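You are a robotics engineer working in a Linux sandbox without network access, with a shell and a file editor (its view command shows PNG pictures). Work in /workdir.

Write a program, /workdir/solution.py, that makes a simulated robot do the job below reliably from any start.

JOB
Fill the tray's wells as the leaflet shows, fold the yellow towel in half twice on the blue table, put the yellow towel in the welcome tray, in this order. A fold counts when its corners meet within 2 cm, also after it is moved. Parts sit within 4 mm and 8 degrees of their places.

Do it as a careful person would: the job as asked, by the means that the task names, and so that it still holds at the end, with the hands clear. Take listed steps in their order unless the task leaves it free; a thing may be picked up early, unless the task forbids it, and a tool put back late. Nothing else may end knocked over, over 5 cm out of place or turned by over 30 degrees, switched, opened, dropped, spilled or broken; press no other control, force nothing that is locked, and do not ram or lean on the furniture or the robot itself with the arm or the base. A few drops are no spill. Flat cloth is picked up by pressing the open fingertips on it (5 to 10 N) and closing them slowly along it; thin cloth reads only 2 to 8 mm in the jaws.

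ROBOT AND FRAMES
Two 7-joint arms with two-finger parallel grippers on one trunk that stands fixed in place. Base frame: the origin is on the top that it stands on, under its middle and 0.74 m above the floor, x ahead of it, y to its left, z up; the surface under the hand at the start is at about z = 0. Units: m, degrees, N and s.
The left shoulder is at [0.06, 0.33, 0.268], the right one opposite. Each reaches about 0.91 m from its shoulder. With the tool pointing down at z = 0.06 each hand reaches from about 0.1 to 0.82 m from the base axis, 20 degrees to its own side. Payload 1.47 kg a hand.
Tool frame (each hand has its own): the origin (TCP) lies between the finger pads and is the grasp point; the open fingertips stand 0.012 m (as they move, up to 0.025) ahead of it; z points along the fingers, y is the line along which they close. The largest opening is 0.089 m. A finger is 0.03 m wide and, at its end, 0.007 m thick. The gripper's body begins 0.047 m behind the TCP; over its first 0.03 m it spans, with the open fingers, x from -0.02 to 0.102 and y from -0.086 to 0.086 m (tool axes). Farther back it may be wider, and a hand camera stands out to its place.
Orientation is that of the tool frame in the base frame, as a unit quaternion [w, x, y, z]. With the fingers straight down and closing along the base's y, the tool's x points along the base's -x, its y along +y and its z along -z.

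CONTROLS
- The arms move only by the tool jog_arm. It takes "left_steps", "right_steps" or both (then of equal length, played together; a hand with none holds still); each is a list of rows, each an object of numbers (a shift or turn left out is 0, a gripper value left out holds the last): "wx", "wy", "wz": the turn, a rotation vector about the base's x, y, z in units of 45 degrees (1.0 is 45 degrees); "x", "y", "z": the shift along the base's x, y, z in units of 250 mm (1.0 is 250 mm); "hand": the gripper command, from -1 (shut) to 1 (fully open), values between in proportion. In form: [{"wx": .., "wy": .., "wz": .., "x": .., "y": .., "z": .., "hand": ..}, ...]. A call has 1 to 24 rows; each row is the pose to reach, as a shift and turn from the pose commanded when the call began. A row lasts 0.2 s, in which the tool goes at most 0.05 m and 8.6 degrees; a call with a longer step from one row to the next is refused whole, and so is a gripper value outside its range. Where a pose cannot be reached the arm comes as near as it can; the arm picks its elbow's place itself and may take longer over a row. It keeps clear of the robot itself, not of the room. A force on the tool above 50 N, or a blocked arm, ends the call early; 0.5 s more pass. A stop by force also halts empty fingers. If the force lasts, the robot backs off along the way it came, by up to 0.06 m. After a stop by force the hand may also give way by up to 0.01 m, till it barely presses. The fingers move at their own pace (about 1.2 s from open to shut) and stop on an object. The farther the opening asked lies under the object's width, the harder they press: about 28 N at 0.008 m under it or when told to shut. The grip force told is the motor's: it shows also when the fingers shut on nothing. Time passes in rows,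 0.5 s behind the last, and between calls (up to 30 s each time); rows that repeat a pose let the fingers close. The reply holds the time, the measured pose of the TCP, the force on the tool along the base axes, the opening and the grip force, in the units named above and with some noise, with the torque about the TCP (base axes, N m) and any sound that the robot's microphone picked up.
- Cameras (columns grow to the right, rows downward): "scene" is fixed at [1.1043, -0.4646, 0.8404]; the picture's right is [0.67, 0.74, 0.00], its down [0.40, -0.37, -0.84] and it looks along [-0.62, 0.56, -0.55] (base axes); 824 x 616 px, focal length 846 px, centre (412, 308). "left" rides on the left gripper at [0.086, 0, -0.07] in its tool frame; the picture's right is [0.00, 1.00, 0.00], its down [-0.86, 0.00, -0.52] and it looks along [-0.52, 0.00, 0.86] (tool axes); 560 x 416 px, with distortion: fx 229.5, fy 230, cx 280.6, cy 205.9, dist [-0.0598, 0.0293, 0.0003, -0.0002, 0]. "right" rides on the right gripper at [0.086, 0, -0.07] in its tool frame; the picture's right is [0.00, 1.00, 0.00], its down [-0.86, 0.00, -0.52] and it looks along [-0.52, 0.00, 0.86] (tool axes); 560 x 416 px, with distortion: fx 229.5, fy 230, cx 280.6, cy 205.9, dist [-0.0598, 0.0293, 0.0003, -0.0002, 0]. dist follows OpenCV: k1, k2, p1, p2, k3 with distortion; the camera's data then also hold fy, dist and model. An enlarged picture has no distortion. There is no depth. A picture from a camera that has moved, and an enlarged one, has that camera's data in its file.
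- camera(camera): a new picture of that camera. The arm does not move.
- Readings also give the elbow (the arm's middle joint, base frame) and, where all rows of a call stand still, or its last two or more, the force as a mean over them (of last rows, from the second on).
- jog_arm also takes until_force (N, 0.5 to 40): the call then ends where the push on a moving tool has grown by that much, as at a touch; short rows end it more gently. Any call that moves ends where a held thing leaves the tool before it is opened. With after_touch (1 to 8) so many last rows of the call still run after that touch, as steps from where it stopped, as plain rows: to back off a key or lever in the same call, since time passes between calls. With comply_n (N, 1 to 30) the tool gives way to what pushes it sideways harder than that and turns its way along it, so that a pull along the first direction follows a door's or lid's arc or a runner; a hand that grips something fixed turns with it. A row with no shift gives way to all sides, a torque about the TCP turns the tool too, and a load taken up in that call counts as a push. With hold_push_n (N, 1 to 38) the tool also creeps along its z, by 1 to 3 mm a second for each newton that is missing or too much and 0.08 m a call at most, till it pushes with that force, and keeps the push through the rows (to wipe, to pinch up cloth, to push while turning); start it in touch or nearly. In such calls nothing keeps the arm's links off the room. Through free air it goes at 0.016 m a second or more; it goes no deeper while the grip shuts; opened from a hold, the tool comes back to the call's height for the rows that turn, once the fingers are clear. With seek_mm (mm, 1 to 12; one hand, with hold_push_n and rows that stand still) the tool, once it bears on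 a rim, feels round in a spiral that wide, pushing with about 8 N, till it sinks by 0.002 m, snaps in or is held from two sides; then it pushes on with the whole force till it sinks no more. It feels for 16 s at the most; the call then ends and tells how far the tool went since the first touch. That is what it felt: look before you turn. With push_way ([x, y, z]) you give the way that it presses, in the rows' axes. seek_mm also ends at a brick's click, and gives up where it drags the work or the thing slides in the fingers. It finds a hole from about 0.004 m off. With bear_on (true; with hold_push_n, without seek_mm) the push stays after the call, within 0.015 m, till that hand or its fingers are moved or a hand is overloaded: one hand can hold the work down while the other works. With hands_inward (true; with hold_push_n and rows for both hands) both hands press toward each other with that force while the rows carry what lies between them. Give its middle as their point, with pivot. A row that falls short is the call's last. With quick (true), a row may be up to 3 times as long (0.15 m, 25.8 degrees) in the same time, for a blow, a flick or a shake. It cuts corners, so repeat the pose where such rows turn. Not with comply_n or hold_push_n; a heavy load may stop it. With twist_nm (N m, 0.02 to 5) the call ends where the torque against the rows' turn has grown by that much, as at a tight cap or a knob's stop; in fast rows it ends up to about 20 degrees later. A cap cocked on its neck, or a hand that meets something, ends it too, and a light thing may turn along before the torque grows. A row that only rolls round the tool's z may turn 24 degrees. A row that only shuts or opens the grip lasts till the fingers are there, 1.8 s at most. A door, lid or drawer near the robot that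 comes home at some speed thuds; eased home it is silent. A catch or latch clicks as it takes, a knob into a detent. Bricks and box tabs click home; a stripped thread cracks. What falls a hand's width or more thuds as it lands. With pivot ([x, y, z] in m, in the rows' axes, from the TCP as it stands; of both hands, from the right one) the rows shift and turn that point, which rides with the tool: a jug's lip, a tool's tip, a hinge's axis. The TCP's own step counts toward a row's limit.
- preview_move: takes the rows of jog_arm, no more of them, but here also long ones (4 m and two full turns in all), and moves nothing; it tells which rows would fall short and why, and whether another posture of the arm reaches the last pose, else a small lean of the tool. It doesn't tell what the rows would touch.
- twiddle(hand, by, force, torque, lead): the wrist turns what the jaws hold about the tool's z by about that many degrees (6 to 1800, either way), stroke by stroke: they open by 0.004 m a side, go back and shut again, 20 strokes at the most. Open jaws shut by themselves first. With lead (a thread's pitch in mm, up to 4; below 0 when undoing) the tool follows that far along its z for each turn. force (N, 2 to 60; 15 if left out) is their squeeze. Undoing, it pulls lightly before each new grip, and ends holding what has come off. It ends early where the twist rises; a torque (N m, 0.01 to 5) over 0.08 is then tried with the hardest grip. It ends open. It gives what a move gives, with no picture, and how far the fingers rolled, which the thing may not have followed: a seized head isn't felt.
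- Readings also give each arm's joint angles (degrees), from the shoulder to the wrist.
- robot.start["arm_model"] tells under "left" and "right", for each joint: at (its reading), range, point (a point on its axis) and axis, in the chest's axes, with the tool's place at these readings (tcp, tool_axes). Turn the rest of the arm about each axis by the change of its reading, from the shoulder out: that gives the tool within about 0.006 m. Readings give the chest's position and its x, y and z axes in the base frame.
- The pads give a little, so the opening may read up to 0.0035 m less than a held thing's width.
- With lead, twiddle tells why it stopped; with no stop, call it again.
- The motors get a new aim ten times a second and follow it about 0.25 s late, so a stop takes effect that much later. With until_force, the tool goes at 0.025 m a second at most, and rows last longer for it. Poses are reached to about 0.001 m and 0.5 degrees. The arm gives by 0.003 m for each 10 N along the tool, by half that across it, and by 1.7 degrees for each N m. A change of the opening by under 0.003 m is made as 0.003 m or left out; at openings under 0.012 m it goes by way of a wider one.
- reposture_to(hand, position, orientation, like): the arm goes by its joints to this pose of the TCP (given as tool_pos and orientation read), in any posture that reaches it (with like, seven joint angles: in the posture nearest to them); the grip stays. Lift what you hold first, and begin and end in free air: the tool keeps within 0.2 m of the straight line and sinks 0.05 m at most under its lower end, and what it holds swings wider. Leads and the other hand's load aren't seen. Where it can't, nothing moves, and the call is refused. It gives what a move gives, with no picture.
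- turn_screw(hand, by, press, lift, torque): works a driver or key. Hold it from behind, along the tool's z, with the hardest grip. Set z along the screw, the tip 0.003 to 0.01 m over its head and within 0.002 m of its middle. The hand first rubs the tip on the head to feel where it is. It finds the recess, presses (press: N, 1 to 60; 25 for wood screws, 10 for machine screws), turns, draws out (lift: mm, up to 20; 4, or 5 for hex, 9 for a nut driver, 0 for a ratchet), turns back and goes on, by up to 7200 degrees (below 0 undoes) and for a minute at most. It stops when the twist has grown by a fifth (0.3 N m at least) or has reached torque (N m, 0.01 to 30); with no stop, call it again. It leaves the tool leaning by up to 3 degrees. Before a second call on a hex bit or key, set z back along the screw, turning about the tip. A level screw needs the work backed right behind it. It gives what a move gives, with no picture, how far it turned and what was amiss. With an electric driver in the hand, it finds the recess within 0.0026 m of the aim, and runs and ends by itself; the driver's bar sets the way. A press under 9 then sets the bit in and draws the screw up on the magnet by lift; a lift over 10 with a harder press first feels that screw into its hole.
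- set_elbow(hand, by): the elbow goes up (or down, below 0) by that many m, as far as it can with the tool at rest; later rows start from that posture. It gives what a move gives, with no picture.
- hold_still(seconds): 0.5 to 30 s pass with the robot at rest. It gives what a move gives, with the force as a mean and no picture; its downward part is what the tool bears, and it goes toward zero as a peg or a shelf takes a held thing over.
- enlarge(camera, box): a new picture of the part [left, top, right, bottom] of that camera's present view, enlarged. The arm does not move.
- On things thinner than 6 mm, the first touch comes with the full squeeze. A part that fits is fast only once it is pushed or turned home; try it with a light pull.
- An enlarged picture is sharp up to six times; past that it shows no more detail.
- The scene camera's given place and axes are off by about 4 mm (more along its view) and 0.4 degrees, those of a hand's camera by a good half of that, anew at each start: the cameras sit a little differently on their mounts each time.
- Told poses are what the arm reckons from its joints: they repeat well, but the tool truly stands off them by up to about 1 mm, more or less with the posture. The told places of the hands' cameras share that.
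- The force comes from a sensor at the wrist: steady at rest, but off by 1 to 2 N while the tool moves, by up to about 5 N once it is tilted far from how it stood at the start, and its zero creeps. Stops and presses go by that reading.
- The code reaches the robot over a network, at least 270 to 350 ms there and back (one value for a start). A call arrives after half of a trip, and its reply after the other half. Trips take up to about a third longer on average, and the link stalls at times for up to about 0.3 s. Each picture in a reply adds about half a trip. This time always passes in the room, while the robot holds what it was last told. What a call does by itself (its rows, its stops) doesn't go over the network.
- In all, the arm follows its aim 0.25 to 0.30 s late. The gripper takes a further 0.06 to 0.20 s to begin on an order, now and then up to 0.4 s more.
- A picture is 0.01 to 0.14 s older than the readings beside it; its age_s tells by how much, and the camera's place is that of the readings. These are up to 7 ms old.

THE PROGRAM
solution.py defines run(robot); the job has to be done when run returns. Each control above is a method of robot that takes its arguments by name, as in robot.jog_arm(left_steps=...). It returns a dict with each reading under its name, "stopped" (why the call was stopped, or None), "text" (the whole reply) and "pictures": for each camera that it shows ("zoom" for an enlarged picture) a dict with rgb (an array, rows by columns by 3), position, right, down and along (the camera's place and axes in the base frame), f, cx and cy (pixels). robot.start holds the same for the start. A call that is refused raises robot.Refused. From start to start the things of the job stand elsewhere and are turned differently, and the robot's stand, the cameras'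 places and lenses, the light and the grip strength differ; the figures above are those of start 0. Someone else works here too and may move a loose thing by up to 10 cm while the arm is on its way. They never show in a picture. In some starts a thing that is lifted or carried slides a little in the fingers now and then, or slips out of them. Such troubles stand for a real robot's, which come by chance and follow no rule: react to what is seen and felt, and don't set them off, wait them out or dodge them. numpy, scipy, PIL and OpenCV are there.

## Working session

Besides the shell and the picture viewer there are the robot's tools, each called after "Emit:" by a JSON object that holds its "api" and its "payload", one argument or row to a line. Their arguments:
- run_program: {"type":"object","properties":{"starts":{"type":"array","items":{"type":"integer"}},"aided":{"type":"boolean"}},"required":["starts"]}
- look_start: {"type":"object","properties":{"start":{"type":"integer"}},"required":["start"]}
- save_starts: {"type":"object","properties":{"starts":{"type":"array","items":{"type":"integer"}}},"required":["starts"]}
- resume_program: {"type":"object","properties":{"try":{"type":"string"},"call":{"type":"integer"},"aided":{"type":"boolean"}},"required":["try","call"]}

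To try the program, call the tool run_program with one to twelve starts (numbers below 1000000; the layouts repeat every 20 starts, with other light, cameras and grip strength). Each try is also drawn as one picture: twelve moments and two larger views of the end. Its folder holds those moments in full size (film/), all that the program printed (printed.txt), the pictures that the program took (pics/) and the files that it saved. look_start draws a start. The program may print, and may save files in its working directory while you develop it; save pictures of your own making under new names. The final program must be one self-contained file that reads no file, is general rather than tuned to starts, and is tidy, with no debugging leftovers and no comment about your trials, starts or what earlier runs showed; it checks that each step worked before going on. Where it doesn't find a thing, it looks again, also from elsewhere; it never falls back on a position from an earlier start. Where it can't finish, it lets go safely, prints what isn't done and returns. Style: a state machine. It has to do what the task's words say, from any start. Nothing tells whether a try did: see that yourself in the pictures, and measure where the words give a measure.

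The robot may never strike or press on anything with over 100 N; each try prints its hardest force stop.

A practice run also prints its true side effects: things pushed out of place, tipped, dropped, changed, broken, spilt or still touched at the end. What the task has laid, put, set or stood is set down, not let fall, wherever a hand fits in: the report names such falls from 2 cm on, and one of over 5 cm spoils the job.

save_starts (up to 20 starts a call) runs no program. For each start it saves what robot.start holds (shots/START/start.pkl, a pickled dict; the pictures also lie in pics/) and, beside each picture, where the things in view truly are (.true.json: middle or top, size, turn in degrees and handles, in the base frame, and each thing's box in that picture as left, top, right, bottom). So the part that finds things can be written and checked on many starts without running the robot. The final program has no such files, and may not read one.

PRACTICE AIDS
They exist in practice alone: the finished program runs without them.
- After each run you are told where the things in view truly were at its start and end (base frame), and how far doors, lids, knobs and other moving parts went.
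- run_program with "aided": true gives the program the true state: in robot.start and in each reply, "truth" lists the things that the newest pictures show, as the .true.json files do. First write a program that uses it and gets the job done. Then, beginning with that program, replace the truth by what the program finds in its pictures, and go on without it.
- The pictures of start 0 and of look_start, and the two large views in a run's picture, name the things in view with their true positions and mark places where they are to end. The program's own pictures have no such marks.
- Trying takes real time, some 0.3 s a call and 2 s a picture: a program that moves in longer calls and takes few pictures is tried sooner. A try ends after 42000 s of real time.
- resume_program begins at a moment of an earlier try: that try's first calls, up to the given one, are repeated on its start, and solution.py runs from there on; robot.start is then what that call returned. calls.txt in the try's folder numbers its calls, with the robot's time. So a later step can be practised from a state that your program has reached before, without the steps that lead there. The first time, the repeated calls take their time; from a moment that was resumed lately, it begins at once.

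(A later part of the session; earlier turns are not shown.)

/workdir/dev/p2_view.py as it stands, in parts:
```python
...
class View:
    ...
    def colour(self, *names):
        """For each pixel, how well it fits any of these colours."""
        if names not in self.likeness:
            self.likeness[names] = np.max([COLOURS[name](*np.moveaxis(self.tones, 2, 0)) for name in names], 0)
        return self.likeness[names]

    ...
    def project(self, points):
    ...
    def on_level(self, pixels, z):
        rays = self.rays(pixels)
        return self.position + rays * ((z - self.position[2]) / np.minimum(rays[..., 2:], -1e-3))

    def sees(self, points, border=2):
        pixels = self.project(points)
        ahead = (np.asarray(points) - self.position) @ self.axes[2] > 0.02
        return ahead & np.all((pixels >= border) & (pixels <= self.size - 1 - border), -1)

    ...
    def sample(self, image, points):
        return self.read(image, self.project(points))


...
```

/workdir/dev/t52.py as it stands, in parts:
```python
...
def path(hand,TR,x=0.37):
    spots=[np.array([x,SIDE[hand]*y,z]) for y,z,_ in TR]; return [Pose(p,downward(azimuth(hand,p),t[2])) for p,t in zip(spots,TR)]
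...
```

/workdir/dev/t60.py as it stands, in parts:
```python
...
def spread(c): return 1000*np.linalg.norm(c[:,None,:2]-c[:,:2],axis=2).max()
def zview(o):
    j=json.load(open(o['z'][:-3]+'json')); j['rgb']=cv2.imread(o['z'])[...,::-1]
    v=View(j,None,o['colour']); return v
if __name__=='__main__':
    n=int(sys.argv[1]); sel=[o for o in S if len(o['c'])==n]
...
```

View /workdir/view/a.jpg

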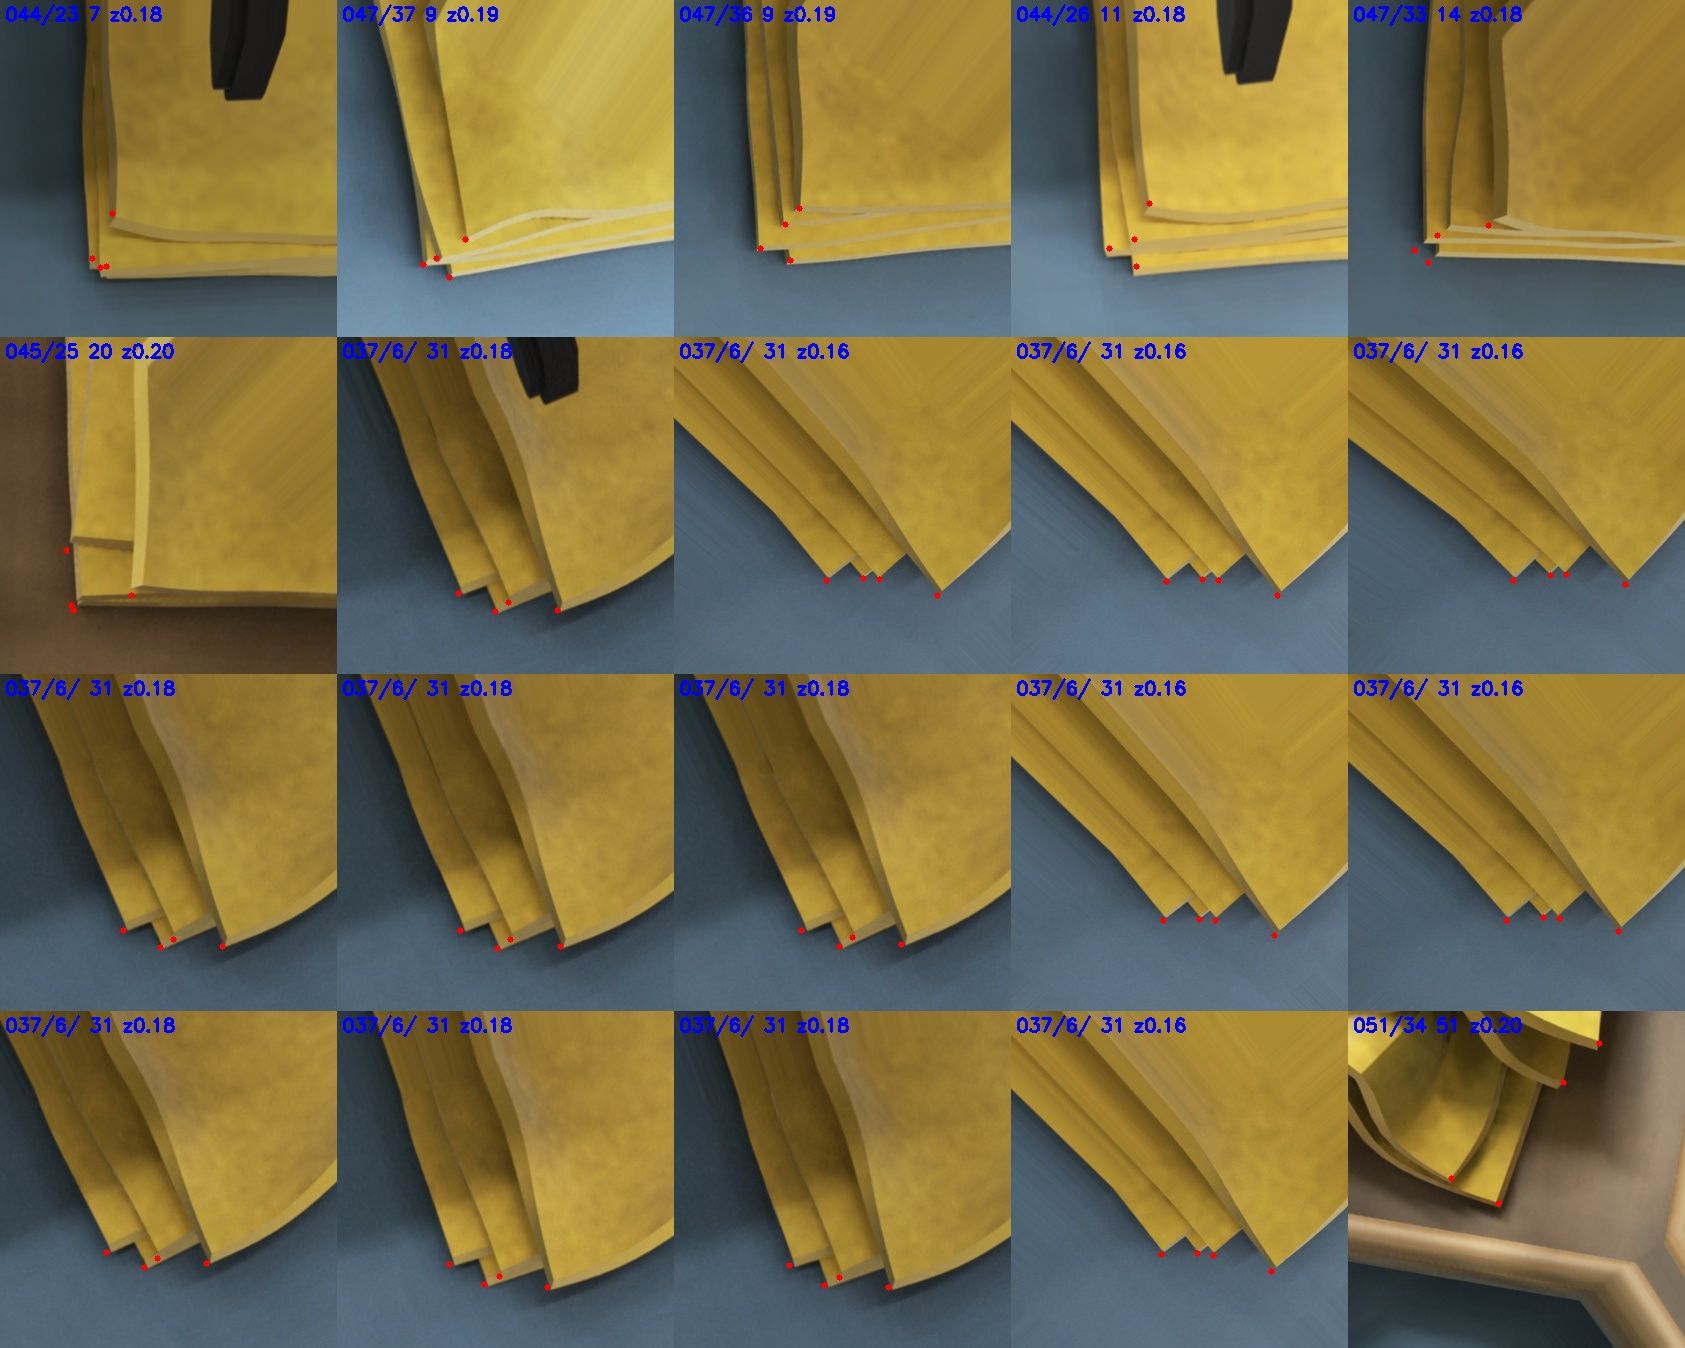

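```bash
cd /workdir/dev; cat > t61.py <<'E'
from t60 import *
def recess(view, corner, inward, along, floor, top, TH=float(os.environ.get('TH',0.03))):
    depth=np.arange(-0.025,0.04,0.00025)
    xy=corner+np.arange(0.012,0.034,0.00025)[:,None,None]*along+depth[:,None]*inward
    spots=np.dstack([xy,np.full(xy.shape[:2],top)])
    tones=view.sample(view.tones,spots); cloth=ndimage.uniform_filter(view.sample(view.colour('yellow'),spots),3)>0.5
    fine=ndimage.gaussian_filter(tones,(4,1.6,0),order=(0,1,0))-ndimage.gaussian_filter(tones,(4,8,0),order=(0,1,0))
    edges=(np.hypot(0.6*fine[...,0],fine[...,2])*4>TH)
    res=[]
    for row in range(0,len(xy),4):
        seen=view.sees(spots[row],6); ok=seen&(view.sample(view.colour('black'),spots[row])<0.5)
        c=np.flatnonzero(cloth[row]&ok)
        if not len(c) or c[0]==0 or not ok[c[0]-1]: continue
        stop=c[0]+np.append(np.flatnonzero(~ok[c[0]:]),len(depth))[0]
        e=np.flatnonzero(edges[row,:stop-12 if stop<len(depth) else stop])
        if not len(e): continue
        outer=view.on_level(view.project(spots[row,c[0]]),floor+0.003)
        res.append(((depth[e[-1]]-0.002)-(outer[:2]-corner)@inward, depth[e[-1]]-depth[c[0]]))
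    return np.median(res,0)*1000 if len(res)>5 else (np.nan,np.nan)
if __name__=='__main__':
    seen=set()
    for o in sorted(S,key=lambda o:(len(o['c']),spread(o['c']))):
        key=(o['f'].split('/')[3],round(spread(o['c'])),round(o['cam'][2],2),round(o['cam'][0],1),round(o['cam'][1],1))
        if key in seen or o['cam'][2]>0.205: continue
        seen.add(key); v=zview(o); u,w=o['sides']; c=o['c']; T=c[c[:,2].argmax(),:2]
        r=[recess(v,o['p'],a,b,o['floor'],o['top']) for a,b in((u,w),(w,u))]
        tr=[1000*(T@a-(c[:,:2]@a).min()) for a in (u,w)]
        print(len(c),o['f'].split('/')[3].replace('_start','/'),os.path.basename(o['f'])[:5],'D%.0f'%spread(c),'true %.0f,%.0f'%tuple(tr),'est %.0f,%.0f'%(r[0][0],r[1][0]),'raw %.0f,%.0f'%(r[0][1],r[1][1]))
E
python3 t61.py | paste - - | column -t
```

```text
bash: column: command not found
```

```bash
cd /workdir/dev; python3 t61.py | paste - - 
```

```text
2 037/7 605_l D4 true 0,0 est 3,2 raw 5,8	2 045/25 278_l D4 true 0,1 est 3,2 raw 5,8
2 044/21 355_l D4 true 0,3 est 3,3 raw 4,7	2 047/27 290_l D4 true 0,2 est 18,3 raw 20,9
2 044/23 574_l D5 true -0,0 est 2,1 raw 4,6	2 047/33 264_l D5 true 0,3 est 4,5 raw 4,10
2 037/4 238_l D6 true 0,1 est 0,-3 raw 4,5	2 044/20 270_l D6 true 0,1 est 6,29 raw 7,34
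2 045/32 296_l D6 true 0,4 est 6,8 raw 4,11	2 037/13 262_l D7 true -0,4 est 4,4 raw 4,8
2 044/28 257_l D7 true 0,4 est 3,0 raw 4,6	2 045/35 328_l D7 true 0,0 est 1,-3 raw 4,4
2 045/22 328_l D7 true -0,2 est 24,3 raw 25,7	2 037/6 231_l D8 true 0,6 est 3,7 raw 4,11
2 044/29 289_l D8 true 0,5 est 2,3 raw 4,9	2 044/20 272_r D8 true 0,8 est 1,9 raw 8,11
2 044/23 361_l D8 true -0,0 est -1,-4 raw 4,4	2 047/37 255_l D9 true -0,2 est 4,1 raw 4,6
2 037/10 333_l D9 true 0,3 est -1,-3 raw 4,6	2 044/26 284_l D9 true 0,4 est 3,3 raw 4,8
2 047/36 291_l D9 true 0,4 est 6,7 raw 4,8	2 037/2 358_l D9 true 0,5 est 27,11 raw 24,11
2 047/34 303_l D9 true 0,5 est 2,0 raw 4,7	2 045/30 420_l D9 true 0,3 est 5,33 raw 5,37
2 047/31 305_l D10 true 0,4 est 14,2 raw 14,7	2 037/0 384_l D10 true 0,7 est 5,10 raw 4,14
2 047/33 266_r D10 true 0,10 est 3,11 raw 9,13	2 045/25 280_r D10 true 1,10 est 1,12 raw 7,14
2 045/35 330_r D10 true 0,10 est 1,14 raw 5,14	2 044/23 576_r D10 true 0,9 est -3,10 raw 4,12
2 044/21 535_r D11 true 4,10 est 2,12 raw 8,14	2 044/21 357_r D11 true 0,11 est 2,14 raw 6,15
2 044/28 259_r D11 true 0,11 est 0,11 raw 5,12	2 037/7 607_r D11 true 1,11 est 2,11 raw 9,14
2 044/23 363_r D11 true 0,11 est -1,11 raw 6,13	2 044/29 291_r D12 true 1,12 est -2,10 raw 6,13
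2 044/20 534_r D12 true 1,12 est 3,13 raw 8,14	2 047/27 292_r D12 true 0,12 est -1,14 raw 5,16
2 044/26 286_r D13 true 0,13 est -1,13 raw 4,15	2 037/10 335_r D14 true 0,14 est -0,14 raw 5,15
2 037/13 264_r D14 true 2,14 est -2,15 raw 6,18	2 045/22 330_r D14 true 0,14 est 1,13 raw 6,15
2 037/4 240_r D14 true 3,14 est 1,19 raw 7,21	2 045/32 298_r D14 true 4,14 est 2,12 raw 9,15
2 047/31 307_r D15 true 3,15 est -1,12 raw 7,15	2 037/2 360_r D16 true 1,16 est -1,13 raw 7,16
2 047/36 293_r D17 true 1,17 est 0,16 raw 7,19	2 047/37 257_r D18 true 0,18 est -2,13 raw 3,15
2 045/30 422_r D18 true 0,18 est 0,16 raw 5,17	2 037/0 386_r D21 true 0,20 est 2,20 raw 4,17
2 037/6 233_r D25 true 0,11 est 29,11 raw 37,14	2 047/34 305_r D31 true 11,30 est -0,32 raw 8,35
2 044/20 532_l D36 true 34,14 est 26,29 raw 29,36	4 044/23 600_l D7 true 5,6 est 9,2 raw 10,13
4 044/28 288_l D7 true 2,5 est 9,3 raw 4,11	4 045/25 302_l D8 true 7,5 est 10,4 raw 12,17
4 045/25 306_l D8 true 7,5 est 14,5 raw 18,12	4 037/13 287_l D8 true 7,6 est 9,-0 raw 11,12
4 037/13 295_l D8 true 7,6 est 9,2 raw 9,6	4 039/13 296_l D8 true 7,6 est 8,-0 raw 11,11
4 039/13 303_l D8 true 7,6 est 9,2 raw 9,6	4 047/37 279_l D9 true 9,4 est 12,9 raw 14,13
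4 045/35 354_l D9 true 7,4 est 9,-1 raw 12,11	4 045/35 359_l D9 true 7,4 est 11,1 raw 16,8
4 037/2 389_l D9 true 4,8 est 11,7 raw 8,9	4 037/4 260_l D9 true 9,5 est 15,0 raw 16,12
4 037/4 264_l D9 true 9,5 est 13,4 raw 11,8	4 047/36 344_l D9 true 3,9 est 8,14 raw 11,18
4 047/31 329_l D9 true 8,5 est 11,2 raw 18,10	4 047/36 312_l D9 true 7,8 est 11,8 raw 16,14
4 045/22 352_l D10 true 9,1 est nan,1 raw nan,12	4 045/22 356_l D10 true 9,1 est 10,-1 raw 16,8
4 045/32 322_l D10 true 9,7 est 17,9 raw 17,17	4 045/32 327_l D10 true 9,7 est 18,8 raw 24,13
4 037/10 356_l D10 true 1,7 est 2,3 raw 6,15	4 037/10 360_l D10 true 1,7 est 4,4 raw 5,8
4 047/37 311_l D10 true 7,5 est 1,1 raw 10,12	4 045/30 446_l D10 true 7,7 est 17,7 raw 14,16
4 045/30 451_l D10 true 8,7 est 27,3 raw 34,11	4 044/26 311_l D11 true 11,4 est 13,2 raw 13,15
4 044/26 315_l D11 true 11,4 est 13,4 raw 7,12	4 044/20 294_l D11 true 11,2 est 15,4 raw 17,15
4 047/27 313_l D11 true 11,6 est 18,6 raw 23,13	4 045/30 482_l D12 true 6,10 est 19,20 raw 27,28
4 037/7 630_l D13 true 12,4 est 15,4 raw 17,15	4 037/7 639_l D13 true 12,4 est 17,6 raw 15,7
4 047/37 352_l D13 true 2,10 est -4,5 raw 6,11	4 047/31 403_l D13 true 3,11 est 4,10 raw 14,17
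4 044/21 381_l D13 true 13,3 est 17,2 raw 19,13	4 047/33 287_l D14 true 14,2 est 17,1 raw 24,10
4 044/29 315_l D16 true 14,1 est 17,-3 raw 16,9	4 047/37 393_l D18 true 0,14 est -7,7 raw 4,15
4 053/34 361_l D18 true 17,5 est 26,12 raw 21,12	4 047/36 380_l D19 true 4,17 est 4,15 raw 12,20
4 054/34 361_l D19 true 15,5 est 26,14 raw 20,11	4 037/0 407_l D19 true 12,6 est 20,35 raw 14,38
4 037/0 411_l D19 true 12,6 est 24,28 raw 12,18	4 047/27 469_l D20 true 14,14 est 29,25 raw 37,33
4 045/25 331_l D20 true 14,0 est 16,-1 raw 23,6	4 047/34 324_l D20 true 16,6 est 13,3 raw 21,12
4 045/32 354_l D22 true 18,-0 est 21,8 raw 26,16	4 047/31 442_l D24 true 0,17 est -5,9 raw 8,16
4 044/21 561_l D25 true 24,0 est 44,8 raw 29,12	4 052/34 361_l D25 true 17,6 est 24,13 raw 19,10
4 050/34 363_l D26 true 20,5 est 26,8 raw 24,12	4 044/20 555_l D26 true 5,2 est 13,5 raw 14,15
4 049/34 365_l D30 true 27,1 est 33,8 raw 29,6	4 048/34 368_l D30 true 27,1 est 32,15 raw 28,17
4 037/6 254_l D31 true 28,0 est 50,41 raw 31,45	4 037/6 258_l D31 true 31,0 est nan,19 raw nan,4
4 045/35 414_l D31 true 19,0 est 26,9 raw 32,5	4 045/35 384_l D31 true 22,0 est 19,2 raw 23,5
4 047/36 420_l D37 true 4,32 est 10,nan raw 14,nan	4 051/34 364_l D51 true 43,1 est 51,17 raw 29,15
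```

```bash
cd /workdir/dev; python3 t60.py 2 "any(a in o['f'] and b in o['f'] for a,b in [('047_start27','290'),('044_start20','270'),('045_start22','328'),('037_start2/','358'),('045_start30','420'),('047_start31','305'),('047_start34','305'),('044_start20','532'),('037_start6','233'),('037_start0','386'),('047_start37','257'),('045_start30','422'),('047_start36','293'),('037_start4','240'),('044_start23','363')])" >/dev/null; for t in 0.045 0.06 0.08; do echo TH $t; TH=$t python3 t61.py | grep '^2' | awk '{printf "%s/%s/%s  ", $4,$6,$8}'; echo; done
```

```text
TH 0.045
D4/0,0/2,1  D4/0,1/2,1  D4/0,3/3,2  D4/0,2/2,2  D5/-0,0/2,-0  D5/0,3/3,5  D6/0,1/-0,-4  D6/0,1/3,2  D6/0,4/5,7  D7/-0,4/3,3  D7/0,4/2,-0  D7/0,0/1,-3  D7/-0,2/4,3  D8/0,6/2,6  D8/0,5/2,1  D8/0,8/-0,8  D8/-0,0/-1,-5  D9/-0,2/4,1  D9/0,3/-1,-3  D9/0,4/3,3  D9/0,4/6,6  D9/0,5/6,7  D9/0,5/1,-0  D9/0,3/3,3  D10/0,4/3,1  D10/0,7/4,5  D10/0,10/1,10  D10/1,10/-0,11  D10/0,10/-0,12  D10/0,9/-3,9  D11/4,10/2,11  D11/0,11/0,13  D11/0,11/-2,10  D11/1,11/1,10  D11/0,11/-2,10  D12/1,12/-3,9  D12/1,12/2,11  D12/0,12/-1,14  D13/0,13/-1,13  D14/0,14/-2,13  D14/2,14/-3,14  D14/0,14/0,12  D14/3,14/-1,17  D14/4,14/0,11  D15/3,15/-1,12  D16/1,16/-2,13  D17/1,17/-0,15  D18/0,18/-3,13  D18/0,18/-1,15  D21/0,20/1,19  D25/0,11/-2,10  D31/11,30/-5,31  D36/34,14/14,11  
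TH 0.06
D4/0,0/2,0  D4/0,1/2,1  D4/0,3/2,2  D4/0,2/1,2  D5/-0,0/2,-1  D5/0,3/3,4  D6/0,1/-1,-5  D6/0,1/2,1  D6/0,4/5,6  D7/-0,4/3,3  D7/0,4/2,-0  D7/0,0/0,-4  D7/-0,2/3,3  D8/0,6/2,6  D8/0,5/2,1  D8/0,8/-1,7  D8/-0,0/-2,-6  D9/-0,2/4,1  D9/0,3/-2,-3  D9/0,4/2,3  D9/0,4/5,6  D9/0,5/6,7  D9/0,5/1,-0  D9/0,3/3,2  D10/0,4/3,1  D10/0,7/4,5  D10/0,10/0,10  D10/1,10/-1,10  D10/0,10/-1,12  D10/0,9/-4,9  D11/4,10/2,11  D11/0,11/0,12  D11/0,11/-2,10  D11/1,11/0,10  D11/0,11/-3,10  D12/1,12/-4,9  D12/1,12/1,11  D12/0,12/-3,14  D13/0,13/-2,12  D14/0,14/-2,13  D14/2,14/-3,13  D14/0,14/-0,12  D14/3,14/-1,17  D14/4,14/-0,11  D15/3,15/-1,12  D16/1,16/-2,13  D17/1,17/-0,15  D18/0,18/-4,13  D18/0,18/-2,15  D21/0,20/1,19  D25/0,11/-2,9  D31/11,30/-6,30  D36/34,14/13,7  
TH 0.08
D4/0,0/1,-0  D4/0,1/1,1  D4/0,3/2,2  D4/0,2/1,1  D5/-0,0/1,-1  D5/0,3/3,4  D6/0,1/-1,-5  D6/0,1/2,1  D6/0,4/4,6  D7/-0,4/3,3  D7/0,4/2,-0  D7/0,0/-0,-5  D7/-0,2/3,2  D8/0,6/1,5  D8/0,5/1,1  D8/0,8/-1,7  D8/-0,0/-2,-7  D9/-0,2/3,1  D9/0,3/-2,-3  D9/0,4/2,2  D9/0,4/5,6  D9/0,5/6,7  D9/0,5/1,-0  D9/0,3/3,2  D10/0,4/2,1  D10/0,7/4,5  D10/0,10/0,10  D10/1,10/-1,10  D10/0,10/-1,12  D10/0,9/-5,8  D11/4,10/2,10  D11/0,11/0,12  D11/0,11/-2,10  D11/1,11/0,10  D11/0,11/-3,9  D12/1,12/-4,9  D12/1,12/1,11  D12/0,12/-3,13  D13/0,13/-2,12  D14/0,14/-2,12  D14/2,14/-3,13  D14/0,14/-0,11  D14/3,14/-1,17  D14/4,14/-0,11  D15/3,15/-1,11  D16/1,16/-2,13  D17/1,17/-1,15  D18/0,18/-4,13  D18/0,18/-2,15  D21/0,20/-0,19  D25/0,11/-2,9  D31/11,30/-7,30  D36/34,14/12,6  Traceback (most recent call last):
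  File "/workdir/dev/t60.py", line 12, in <module>
    if len(sys.argv)>2: sel=[o for o in sel if eval(sys.argv[2])]
                                               ~~~~^^^^^^^^^^^^^
  File "<string>", line 1, in <module>
  File "<string>", line 1, in <genexpr>
NameError: name 'o' is not defined. Did you mean: 'os'?
```

View /workdir/view/a.jpg

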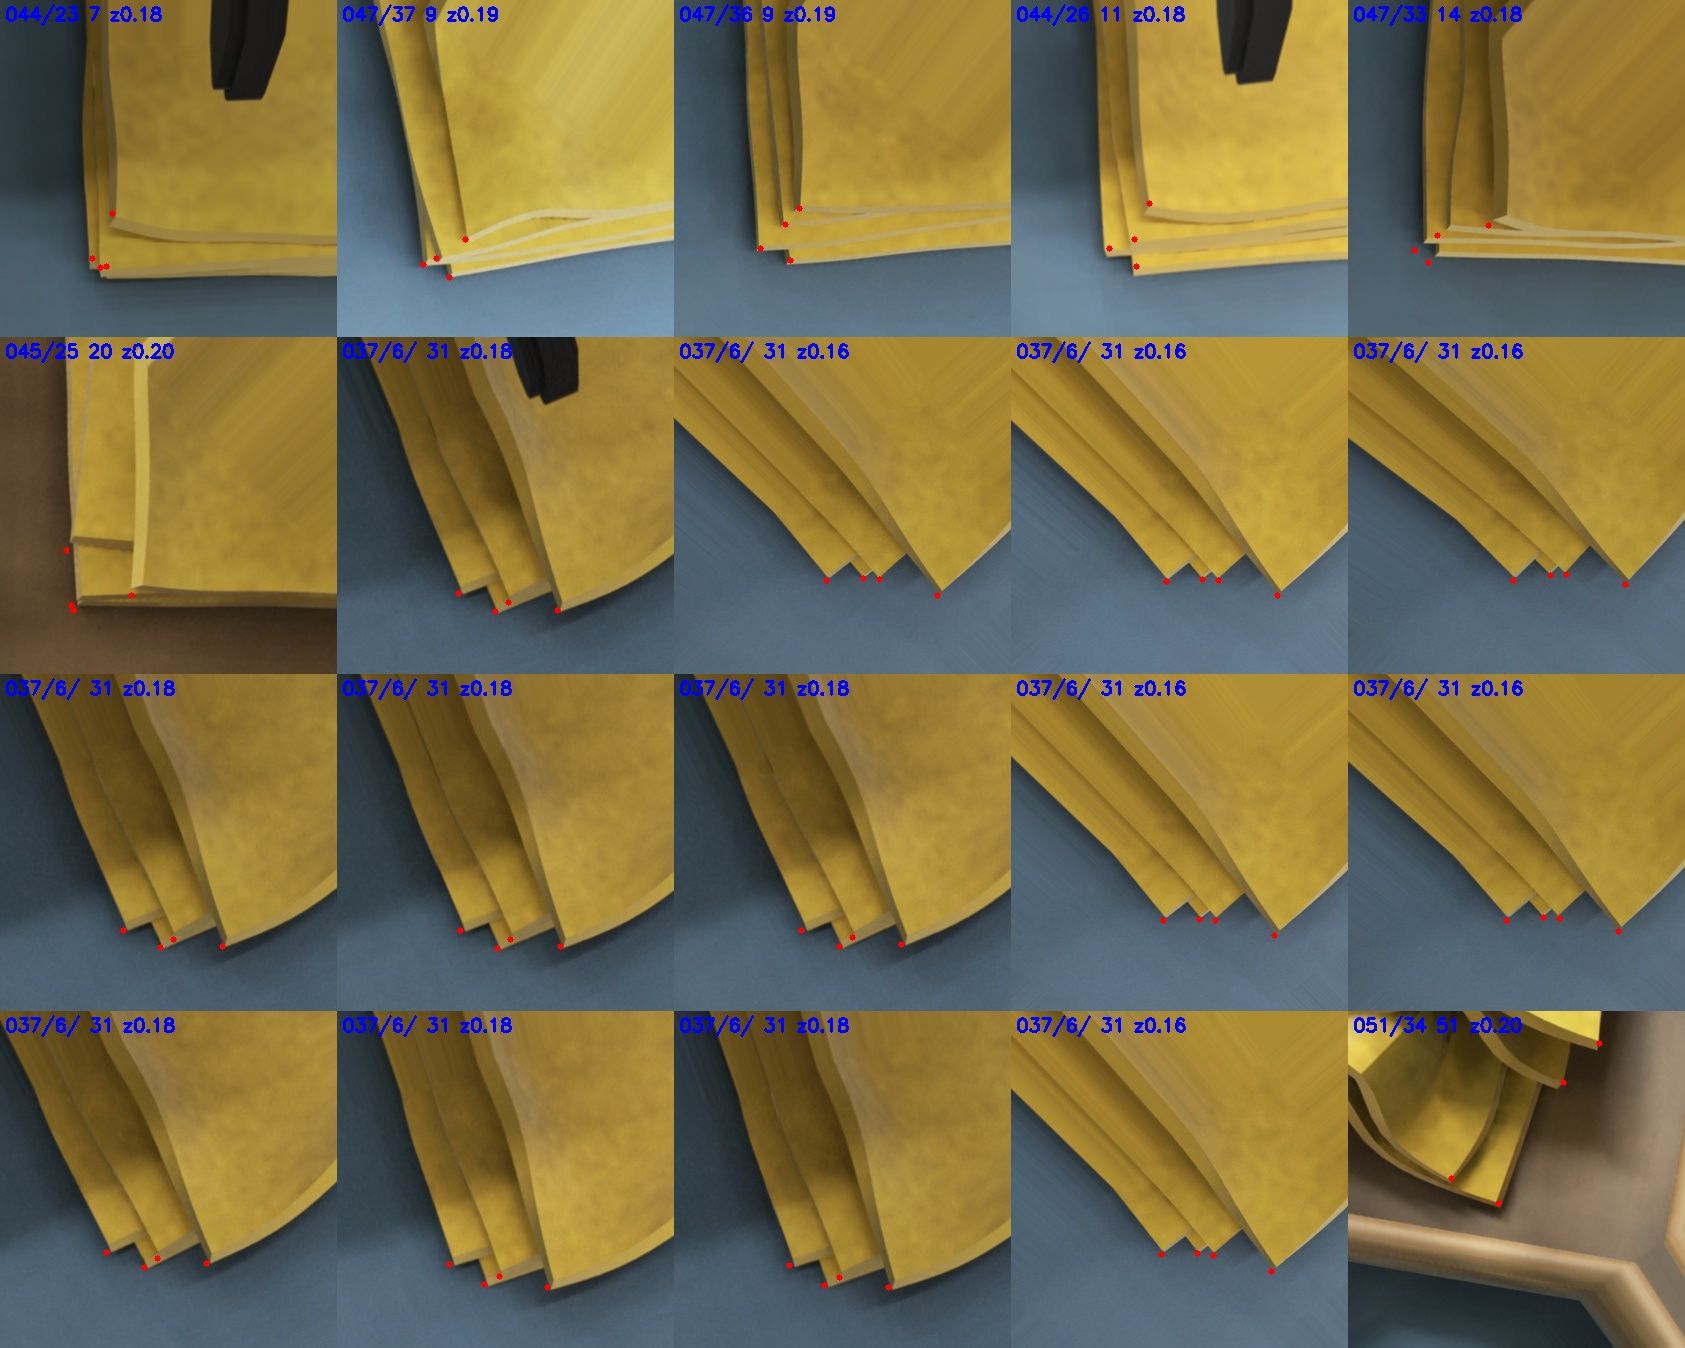

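```bash
cd /workdir/dev; sed -i 's/sel=\[o for o in sel if eval(sys.argv\[2\])\]/sel=[o for o in sel if eval(sys.argv[2],dict(o=o,spread=spread))]/' t60.py; python3 t60.py 2 "spread(o['c'])>15" >/dev/null; TH=0.05 python3 t61.py | grep '^4' | cut -d' ' -f2-8| paste - - -
```

```text
044/23 600_l D7 true 5,6 est 8,1	044/28 288_l D7 true 2,5 est 9,2	045/25 302_l D8 true 7,5 est 8,3
045/25 306_l D8 true 7,5 est 12,4	037/13 287_l D8 true 7,6 est 8,-1	037/13 295_l D8 true 7,6 est 8,2
039/13 296_l D8 true 7,6 est 8,-0	039/13 303_l D8 true 7,6 est 8,2	047/37 279_l D9 true 9,4 est 10,8
045/35 354_l D9 true 7,4 est 8,-2	045/35 359_l D9 true 7,4 est 10,-1	037/2 389_l D9 true 4,8 est 10,6
037/4 260_l D9 true 9,5 est 12,-0	037/4 264_l D9 true 9,5 est 12,3	047/36 344_l D9 true 3,9 est 7,14
047/31 329_l D9 true 8,5 est 9,2	047/36 312_l D9 true 7,8 est 10,6	045/22 352_l D10 true 9,1 est nan,1
045/22 356_l D10 true 9,1 est 9,-2	045/32 322_l D10 true 9,7 est 16,8	045/32 327_l D10 true 9,7 est 17,7
037/10 356_l D10 true 1,7 est 1,2	037/10 360_l D10 true 1,7 est 3,4	047/37 311_l D10 true 7,5 est -1,1
045/30 446_l D10 true 7,7 est 15,6	045/30 451_l D10 true 8,7 est 11,1	044/26 311_l D11 true 11,4 est 12,2
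044/26 315_l D11 true 11,4 est 13,3	044/20 294_l D11 true 11,2 est 14,3	047/27 313_l D11 true 11,6 est 17,2
045/30 482_l D12 true 6,10 est 8,6	037/7 630_l D13 true 12,4 est 14,3	037/7 639_l D13 true 12,4 est 14,4
047/37 352_l D13 true 2,10 est -5,5	047/31 403_l D13 true 3,11 est 4,9	044/21 381_l D13 true 13,3 est 15,2
047/33 287_l D14 true 14,2 est 16,-1	044/29 315_l D16 true 14,1 est 16,-5	047/37 393_l D18 true 0,14 est -8,7
053/34 361_l D18 true 17,5 est 25,10	047/36 380_l D19 true 4,17 est 2,14	054/34 361_l D19 true 15,5 est 24,12
037/0 407_l D19 true 12,6 est 20,29	037/0 411_l D19 true 12,6 est 23,21	047/27 469_l D20 true 14,14 est 16,14
045/25 331_l D20 true 14,0 est 13,-1	047/34 324_l D20 true 16,6 est 13,3	045/32 354_l D22 true 18,-0 est 20,-6
047/31 442_l D24 true 0,17 est -6,8	044/21 561_l D25 true 24,0 est 43,7	052/34 361_l D25 true 17,6 est 24,11
050/34 363_l D26 true 20,5 est 24,6	044/20 555_l D26 true 5,2 est 11,4	049/34 365_l D30 true 27,1 est 32,1
048/34 368_l D30 true 27,1 est 31,3	037/6 254_l D31 true 28,0 est 43,7	037/6 258_l D31 true 31,0 est nan,13
045/35 414_l D31 true 19,0 est 13,7	045/35 384_l D31 true 22,0 est 18,0	047/36 420_l D37 true 4,32 est 5,nan
051/34 364_l D51 true 43,1 est 50,16		
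```

View /workdir/view/a.jpg

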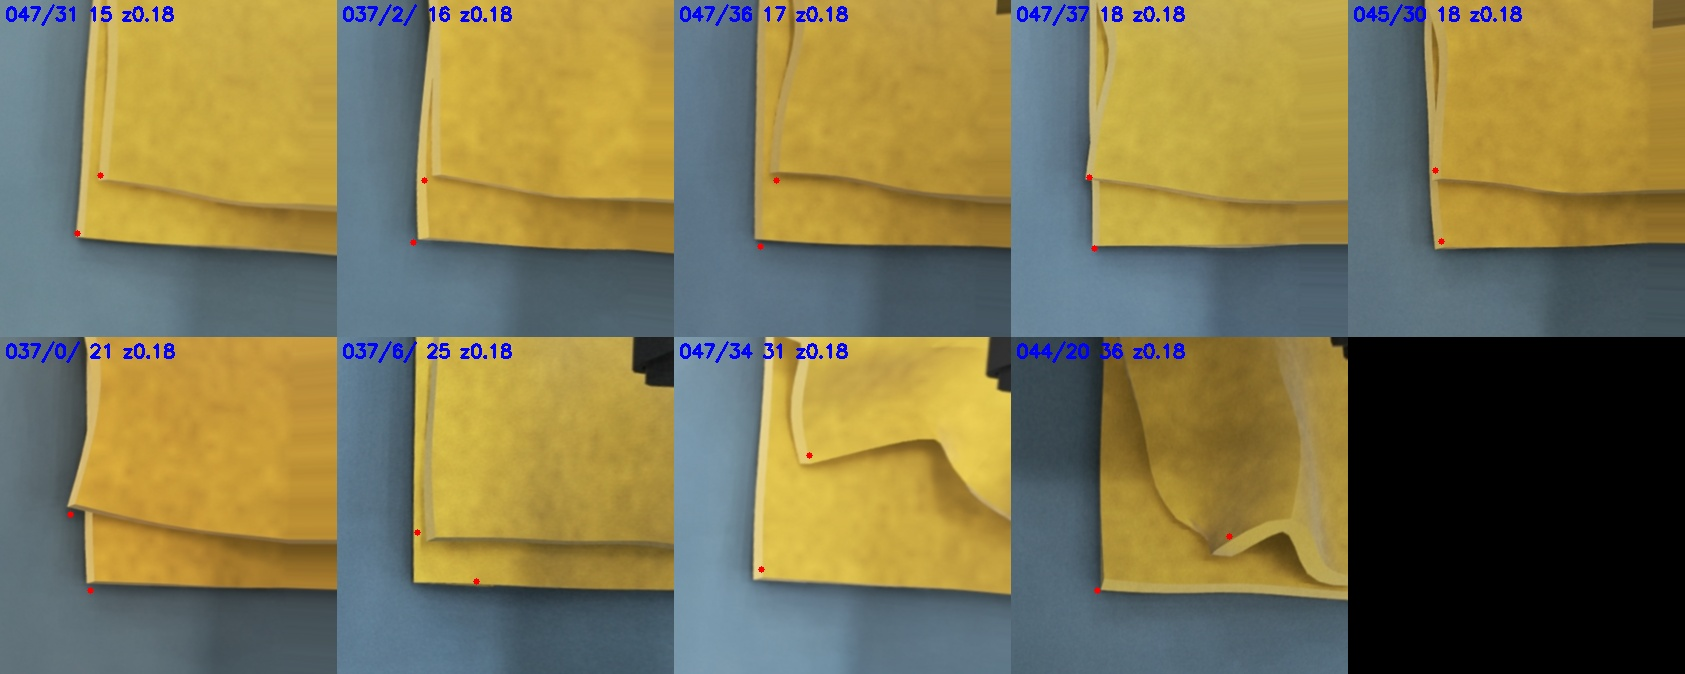

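```bash
cd /workdir/dev; cp p5_outline.py bak/p5_c.py; cp p6_parts.py bak/p6_c.py; cp p7_towel.py bak/p7_c.py; cat p3_things.py p4_plan.py; cat mock.py t45.py; sed -n 1,202p p3c_find.py | grep -n "def well_shows" -A32
```

```text
from p2_view import *
#<
# ----------------------------------------------------------------------------
# The parts and the tray
# ----------------------------------------------------------------------------

TRAY_HALF = np.array([0.15, 0.16])
TRAY_RIM, WELL_TOP, TRAY_FLOOR = 0.034, 0.030, 0.006
WELL_ROW = -0.104            # the wells' x in the tray's frame
BED_MIDDLE = 0.038           # the x of the towel's compartment


def lathe(profile):
    """Points of a body turned about z, from its (radius, z) profile in mm."""
    circle = direction(np.arange(0.0, 360.0, 7.5)).T
    return np.array([[*(radius * c), z] for radius, z in profile for c in circle]) / 1000


def bottle(radius, shoulder, neck, top, colour, cap_colour):
    """A bottle's body and cap, from its measures in mm."""
    body = [(radius, 0.0), (radius, shoulder), (0.7 * radius + 2.9, 0.4 * shoulder + 0.6 * neck), (9.6, neck)]
    return [(lathe(body), colour), (lathe([(9.1, neck), (9.1, top - 0.7), (8.4, top)]), cap_colour)]


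def rounded_box(size, radius):
    """Points of a box with rounded edges that stands on z = 0, from its size in mm."""
    ways = np.array([unit(way) for way in itertools.product((0, 1, 2), repeat=3) if any(way)])
    corner = np.array(size) / 2 - radius + radius * ways
    points = np.vstack([corner * signs for signs in itertools.product((-1, 1), repeat=3)])
    return (points + [0, 0, size[2] / 2]) / 1000


class Part:
    """A part's shape (convex pieces with their colours) and its well. Its origin is under its foot."""

    def __init__(self, name, pieces, grip_height, well_y, well_half, step):
        self.name, self.pieces, self.grip_height = name, pieces, grip_height
        self.well, self.well_half = np.array([WELL_ROW, well_y]), np.array(well_half)
        self.step = step         # it looks alike when turned by multiples of this angle
        self.points = np.vstack([points for points, _ in pieces])
        self.half = self.points.max(0)[:2]
        self.height = self.points[:, 2].max()
        self.is_round = step < 90
        self.middle = self.height / 2 * UP
        self.skin, self.normals, self.paints = self.sample_skin()

    def sample_skin(self):
        """Points all over the surface, their normals and the colours that each may have."""
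        ways = Rotation.random(90, random_state=1).apply(UP) * [*self.half, self.height / 2]
        faces = ConvexHull(self.points).equations
        along = ways @ faces[:, :3].T
        reach = np.where(along > 1e-9, -(faces[:, 3] + faces[:, :3] @ self.middle) / np.maximum(along, 1e-9), np.inf)
        skin, normals = self.middle + 0.9 * reach.min(1)[:, None] * ways, faces[reach.argmin(1), :3]
        (body, colour), (_, top_colour) = self.pieces[0], self.pieces[-1]
        paints = []
        for point, normal in zip(skin, normals):
            level = point[2] / body[:, 2].max()
            if level > 1 or normal[2] > 0.9:
                paints.append((top_colour,))
                point[:2] *= 0.75 if level > 1 else 1.0
            elif len(self.pieces) == 1 and abs(normal[1]) > 0.9 and level > 0.42 and abs(point[0]) < 0.018:
                paints.append(("label",))
            else:
                paints.append((colour, "label") if top_colour in ("white", "brown") and level > 0.35 else (colour,))
        return skin, normals, paints

    def width(self, across):
        return float(np.ptp(self.points @ across))

    def pillars(self, pose):
        """Upright cylinders that cover the part at this pose."""
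        radius, spare = self.half[1], self.half[0] - self.half[1]
        spots = placed(pose, [[x, 0.0, z] for x in {-spare, 0.0, spare} for z in np.linspace(0.1, 0.9, 4) * self.height])
        top = placed(pose, self.points)[:, 2].max()
        return np.array([[x, y, radius + 0.001, top] for x, y, _ in spots])


# In the leaflet's order.
PARTS = [
    Part("tumbler", [(lathe([(27.4, 0), (28.1, 84.6)]), "blue"), (lathe([(25.7, 84.7)]), "hollow")],
         0.062, 0.1156, (0.0285, 0.0285), 15),
    Part("shampoo", bottle(15.4, 53.4, 61.0, 77.2, "green", "white"), 0.054, 0.0487, (0.0165, 0.0165), 15),
    Part("gel", bottle(14.1, 60.6, 67.8, 84.2, "orange", "white"), 0.056, -0.0043, (0.0152, 0.0152), 15),
    Part("lotion", bottle(13.1, 67.5, 74.6, 91.2, "white", "brown"), 0.060, -0.0553, (0.014, 0.014), 15),
    Part("soap", [(rounded_box((48.4, 18.9, 61.3), 2.8), "pink")], 0.055, -0.1099, (0.0256, 0.0106), 180),
]


def seat(part, tray, spin=0.0):
    """The part's pose in its well."""
    return compose(tray, standing(at(part.well, TRAY_FLOOR), spin))


def is_upright(pose):
    return pose.R[2, 2] > 0.95
from p3c_find import *
#<
# ----------------------------------------------------------------------------
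# Planning how a part is taken and set down
# ----------------------------------------------------------------------------

CLEAR_HEIGHT = 0.115         # what is higher than this passes over all parts
SPARE_OPENING = 0.022

# hold: the tool's pose in the part's frame; width: the part's in the jaws; goal: the pose where it is set down;
# direct: whether the arm can keep one posture all the way
Carry = namedtuple("Carry", "part hand hold width goal into_well direct")


def finger_balls(opening):
    levels = [(tip_reach(opening) - 0.006, 0.004, 0.006), (0.002, 0.006, 0.007), (-0.016, 0.01, 0.01), (-0.036, 0.02, 0.014)]
    return np.array([[x * (0.015 - radius), side * (opening / 2 + out), z, radius]
                     for z, out, radius in levels for side in (-1, 1) for x in (-1, 1)])


def hand_room(tool, opening, pillars):
    """The least gap between the hand and the pillars or the furniture."""
    balls = np.vstack([finger_balls(opening), HAND_BALLS])
    points = placed(tool, balls[:, :3])
    gaps = np.minimum(pillar_gaps(points, pillars), furniture_gaps(points + 0.012 * UP))
    return float((gaps - balls[:, 3]).min())


def open_for(width):
    return min(width + SPARE_OPENING, 0.085)


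def over(tool, lowest):
    """The tool raised so far that a point now at the height `lowest` is clear of all parts."""
    return raised(tool, CLEAR_HEIGHT - lowest)


def tip_height(tool):
    return placed(tool, [[-0.015, 0.0, 0.025], [0.015, 0.0, 0.025]])[:, 2].min()


def pick_path(tool):
    hover = over(tool, tip_height(tool))
    return [hover] + polyline([hover, tool, over(tool, 0.0)])


def set_path(tool):
    hover = over(tool, 0.0)
    return [hover] + line(hover, tool)


def holds(part, pose, hand, pillars):
    """Ways to take the part where it is, the best first, as (hold, width)."""
    lying = not is_upright(pose)
    floor = placed(pose, part.points)[:, 2].min()
    options = []
    for pitch in (55, -45, 45, 65, -35, 35) if lying else (0, -12, -24, 12, 24, 36, -36):
        for spin in np.arange(0.0, 360.0, min(part.step, 90)):
            hold = Pose((0.55 * part.height if lying else part.grip_height) * UP, downward(spin, pitch))
            tool = compose(pose, hold)
            if abs(tool.R[2, 1]) > 0.13 or tool.R[2, 2] > -0.5:
                continue
            tool = raised(tool, max(0.0, floor + 0.002 - tip_height(tool)))
            width = part.width(hold.R[:, 1])
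            room = hand_room(tool, open_for(width), pillars)
            wrist = abs(wrap(heading(tool.R[:, 1]) + 90.0 - azimuth(hand, tool.p)))
            if room > 0.0:
                merit = 4 * min(room, 0.014) - 1e-4 * wrist - 1e-3 * abs(abs(pitch) - 45 * lying) + 0.1 * width
                options.append((merit, compose(inverse(pose), tool), width))
    return [option[1:] for option in sorted(options, key=lambda option: -option[0])]


def well_goals(part, tray, hold, width, pillars):
    """Poses of the part in its well for this hold, those first that let the camera see the well."""
    if not -0.45 < hold.R[2, 0] < 0.25:
        return []
    options = []
    for spin in np.arange(0.0, 360.0, part.step):
        goal = seat(part, tray, spin)
        tool = compose(goal, hold)
        room = hand_room(tool, width + 0.012, pillars)
        aside = abs(wrap(heading(tool.R[:, 1]) + 90.0 - heading(-tray.R[:, 1])))
        if room > 0.002:
            options.append((4 * min(room, 0.012) - 2e-4 * aside, goal))
    return [goal for _, goal in sorted(options, key=lambda option: -option[0])]


def table_goals(hold, hand, pillars):
    """Free places in the table's middle where the left hand can take a part well."""
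    spots = Grid((0.31, -0.03), (0.2, 0.36), 0.02).points(0.0).reshape(-1, 3)
    room = np.minimum(pillar_gaps(spots, pillars), 0.085)
    goals = []
    for spot in spots[np.argsort(np.linalg.norm(spots - [0.33, 0.0, 0.0], axis=1) - 8 * room)[:4]]:
        for wrist in (0, 30, -30, 60, -60, 150, -150, 100, -100):
            goal = standing(spot, azimuth(hand, spot) + wrist - heading(hold.R[:, 1]) - 90.0)
            if hand_room(compose(goal, hold), 0.08, pillars) > 0.006:
                goals.append(goal)
    return goals


def carry_path(hand, take, put):
    lift, lower = pick_path(take), set_path(put)
    return lift + arc(hand, lift[-1], lower[0]) + lower[1:]


def plan_carry(body, part, pose, tray, pillars, shunned, spare, aside=False):
    """Straight into the well if the left hand can do that, else (or if told `aside`) to a better place on the table."""
    known = {}

    def can_set(hand, tool):
        key = (hand, *np.round(tool.p, 3), *np.round(tool.R.ravel(), 2))
        if key not in known:
            known[key] = not shunned(hand, tool) and body.can_do(hand, set_path(tool), spare)
        return known[key]

    def options(hand, into_well):
        for hold, width in holds(part, pose, hand, pillars):
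            tool = compose(pose, hold)
            goals = well_goals(part, tray, hold, width, pillars) if into_well else table_goals(hold, hand, pillars)
            if goals and not shunned(hand, tool) and body.can_do(hand, pick_path(tool), spare):
                feasible = (goal for goal in goals if can_set(hand, compose(goal, hold)))
                yield from (Carry(part, hand, hold, width, goal, into_well, False) for goal in itertools.islice(feasible, 3))

    ways = [(hand, False) for hand in sorted(HANDS, key=lambda hand: abs(np.linalg.norm(pose.p[:2] - SHOULDER[hand]) - 0.45))]
    if is_upright(pose) and not aside:
        ways.insert(0, ("left", True))
    for hand, into_well in ways:
        if np.linalg.norm(pose.p[:2] - SHOULDER[hand]) > 0.8:
            continue
        first = None
        for carry in itertools.islice(options(hand, into_well), 24):
            if body.can_do(hand, carry_path(hand, compose(pose, carry.hold), compose(carry.goal, carry.hold)), spare):
                return carry._replace(direct=True)
            first = first or carry
        if first:
            return first
    return None
"""kinematic mock robot with synthetic pictures of a flat rectangle"""
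from t31 import *
class Mock:
    class Refused(Exception): pass
    def __init__(s,n):
        s.start=pickle.load(open(f'/workdir/shots/{n}/start.pkl','rb')); s.state={k:v for k,v in s.start.items() if k!='pictures'}
        s.b=Body(s); s.q={h:s.b.joints(h) for h in HANDS}; s.o=dict.fromkeys(HANDS,0.089); s.rect=None; s.tray=tray_of(n); s.log=[]; s.minz=[]; s.held=0.006; s.sync()
    def pose(s,h):
        _,_,p,R=s.b.arms[h].forward(s.q[h][None]); return Pose(p[0],R[0])
    def sync(s,stopped=None):
        for h in HANDS:
            P=s.pose(h); x,y,z,w=Rotation.from_matrix(P.R).as_quat()
            s.state={**s.state,h+'_tool_pos':P.p.tolist(),h+'_orientation':[w,x,y,z],h+'_joint angles':s.q[h].tolist(),h+'_opening':max(s.o[h],s.held),'stopped':stopped,'text':'','pictures':{}}
        return s.state
    def jog_arm(s,**k):
        stopped=None
        for h in HANDS:
            rows=k.get(h+'_steps')
            if not rows: continue
            if len(rows)>24: raise s.Refused('rows')
            P=last=s.pose(h)
            for r in rows:
                T=Pose(P.p+0.25*np.array([r.get(c,0) for c in 'xyz']),turn(45*np.array([r.get('w'+c,0) for c in 'xyz']))@P.R)
                if np.linalg.norm(T.p-last.p)>0.05 or np.linalg.norm(turn_between(T.R,last.R))>8.6: raise s.Refused('step')
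                last=T
                if 'until_force' in k and (T.p[2]<0.03 or T.p[1]*SIDE[h]>0.2 and T.p[2]>0.3): stopped='as was asked'; break
                s.q[h]=s.b.arms[h].solve(s.q[h][None],T,3)[0][0]
                if 'hand' in r: s.o[h]=(r['hand']+1)/2*0.089
        s.log.append('j'); return s.sync(stopped)
    def preview_move(s,**k): return {'text':'ok'}
    def hold_still(s,**k): return s.sync()
    def reposture_to(s,hand,position,orientation,like):
        q=np.linspace(s.q[hand],like,17); s.minz.append(round(float(s.b.arms[hand].forward(q)[2][:,2].min()),2)); s.q[hand]=np.array(like); s.log.append('R'); return s.sync()
    def camera(s,camera):
        pic=dict(s.start['pictures'][camera]); P=s.pose(camera); A=np.array([[0,1,0],[-0.857,0,-0.515],[-0.515,0,0.857]])@P.R.T
        pic.update(position=placed(P,CAMERA_IN_TOOL),right=A[0],down=A[1],along=A[2]); v=View(pic)
        px=np.stack(np.meshgrid(np.arange(560),np.arange(416)),-1); im=np.zeros((416,560,3),np.uint8); im[:]=(108,131,151)
        w=v.on_level(px,0.024); l=(w-s.tray.p)@s.tray.R; im[(np.abs(l[...,:2])<TRAY_HALF).all(-1)]=(150,110,65)
        if s.rect:
            pose,half,z=s.rect; l=(v.on_level(px,z)-pose.p)@pose.R; im[(np.abs(l[...,:2])<half).all(-1)]=(220,190,60)
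        return {**s.sync(),'pictures':{camera:{**pic,'rgb':im}}}
def mock(n):
    m=Mock(n); job=Job(m,m.start); job.body.state=m.state; job.scene.tray=m.tray; job.scene.seated=list(PARTS); job.stage=job.towel
    for h in HANDS: job.scene.mounts[h]=np.zeros(6)
    return m,job
from mock import *
import sys,io,contextlib
import p7_towel
p7_towel.TUNE.update(eval('dict(%s)'%sys.argv[1]))
for n in (eval(sys.argv[2]) if len(sys.argv)>2 else range(20)):
    m,job=mock(n); T=job.towel; c=T.centre; out=[]
    m.rect=(standing([0.375,c,0],90),np.array([0.25,0.078]),0.006); st=State.CHECK_STRIP; buf=io.StringIO()
    with contextlib.redirect_stdout(buf):
      for k in range(10):
        m.log=[]; nxt=job.step(st); out.append(st.name[:2]+st.name[6:8]+':'+''.join(m.log).replace('j',''))
        if st is State.SECOND_FOLD and nxt is State.CHECK_PACKET: m.rect=(standing([0.375,c+0.125,0],90),np.array([0.129,0.082]),0.012)
        if st is State.SLIDE and nxt is State.CHECK_PACKET: m.rect=(standing(at(T.packet.middle,0),0),np.array([0.129,0.082]),0.012)
        st=nxt
        if st in(State.DONE,State.VIEW_TOWEL): break
    print(n,(m.tray.p[:2]*100).round().astype(int),round(heading(m.tray.R[:,0])),' '.join(out[1:]),st.name,m.minz,[l for l in buf.getvalue().split('\n') if l[:4].isupper()])
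191:def well_shows(part, view, tray):
192-    """What the picture shows in the part's well: "part", "nothing", or None if it does not tell."""
193-    def outside_well(view, pose):
194-        points, normals = part_sketch(part)(view, pose)
195-        shown = (points[:, 2] > WELL_TOP) & (view.sample(view.colour("black"), placed(pose, points)) < 0.5)
196-        return points[shown], normals[shown]
197-
198-    trays = [Pose(tray.p + 0.003 * at(way, 0.0), tray.R) for way in ([0, 0], [1, 0], [-1, 0], [0, 1], [0, -1])]
199-    outline = max(fit_outline([view], outside_well, seat(part, pose), [2, 2, 0.5, 0.5, 0.5, 1], (3, 2, 1))[1] for pose in trays)
200-    rim = max(fit_outline([view], wells_sketch([part]), pose, [2, 2, 0.5, 0.15, 0.15, 0.3], (3, 2, 1), dark_inside=True)[1]
201-              for pose in trays)
202-    return "part" if outline > max(0.62, rim + 0.1) else "nothing" if rim > max(0.65, outline + 0.15) else None
```

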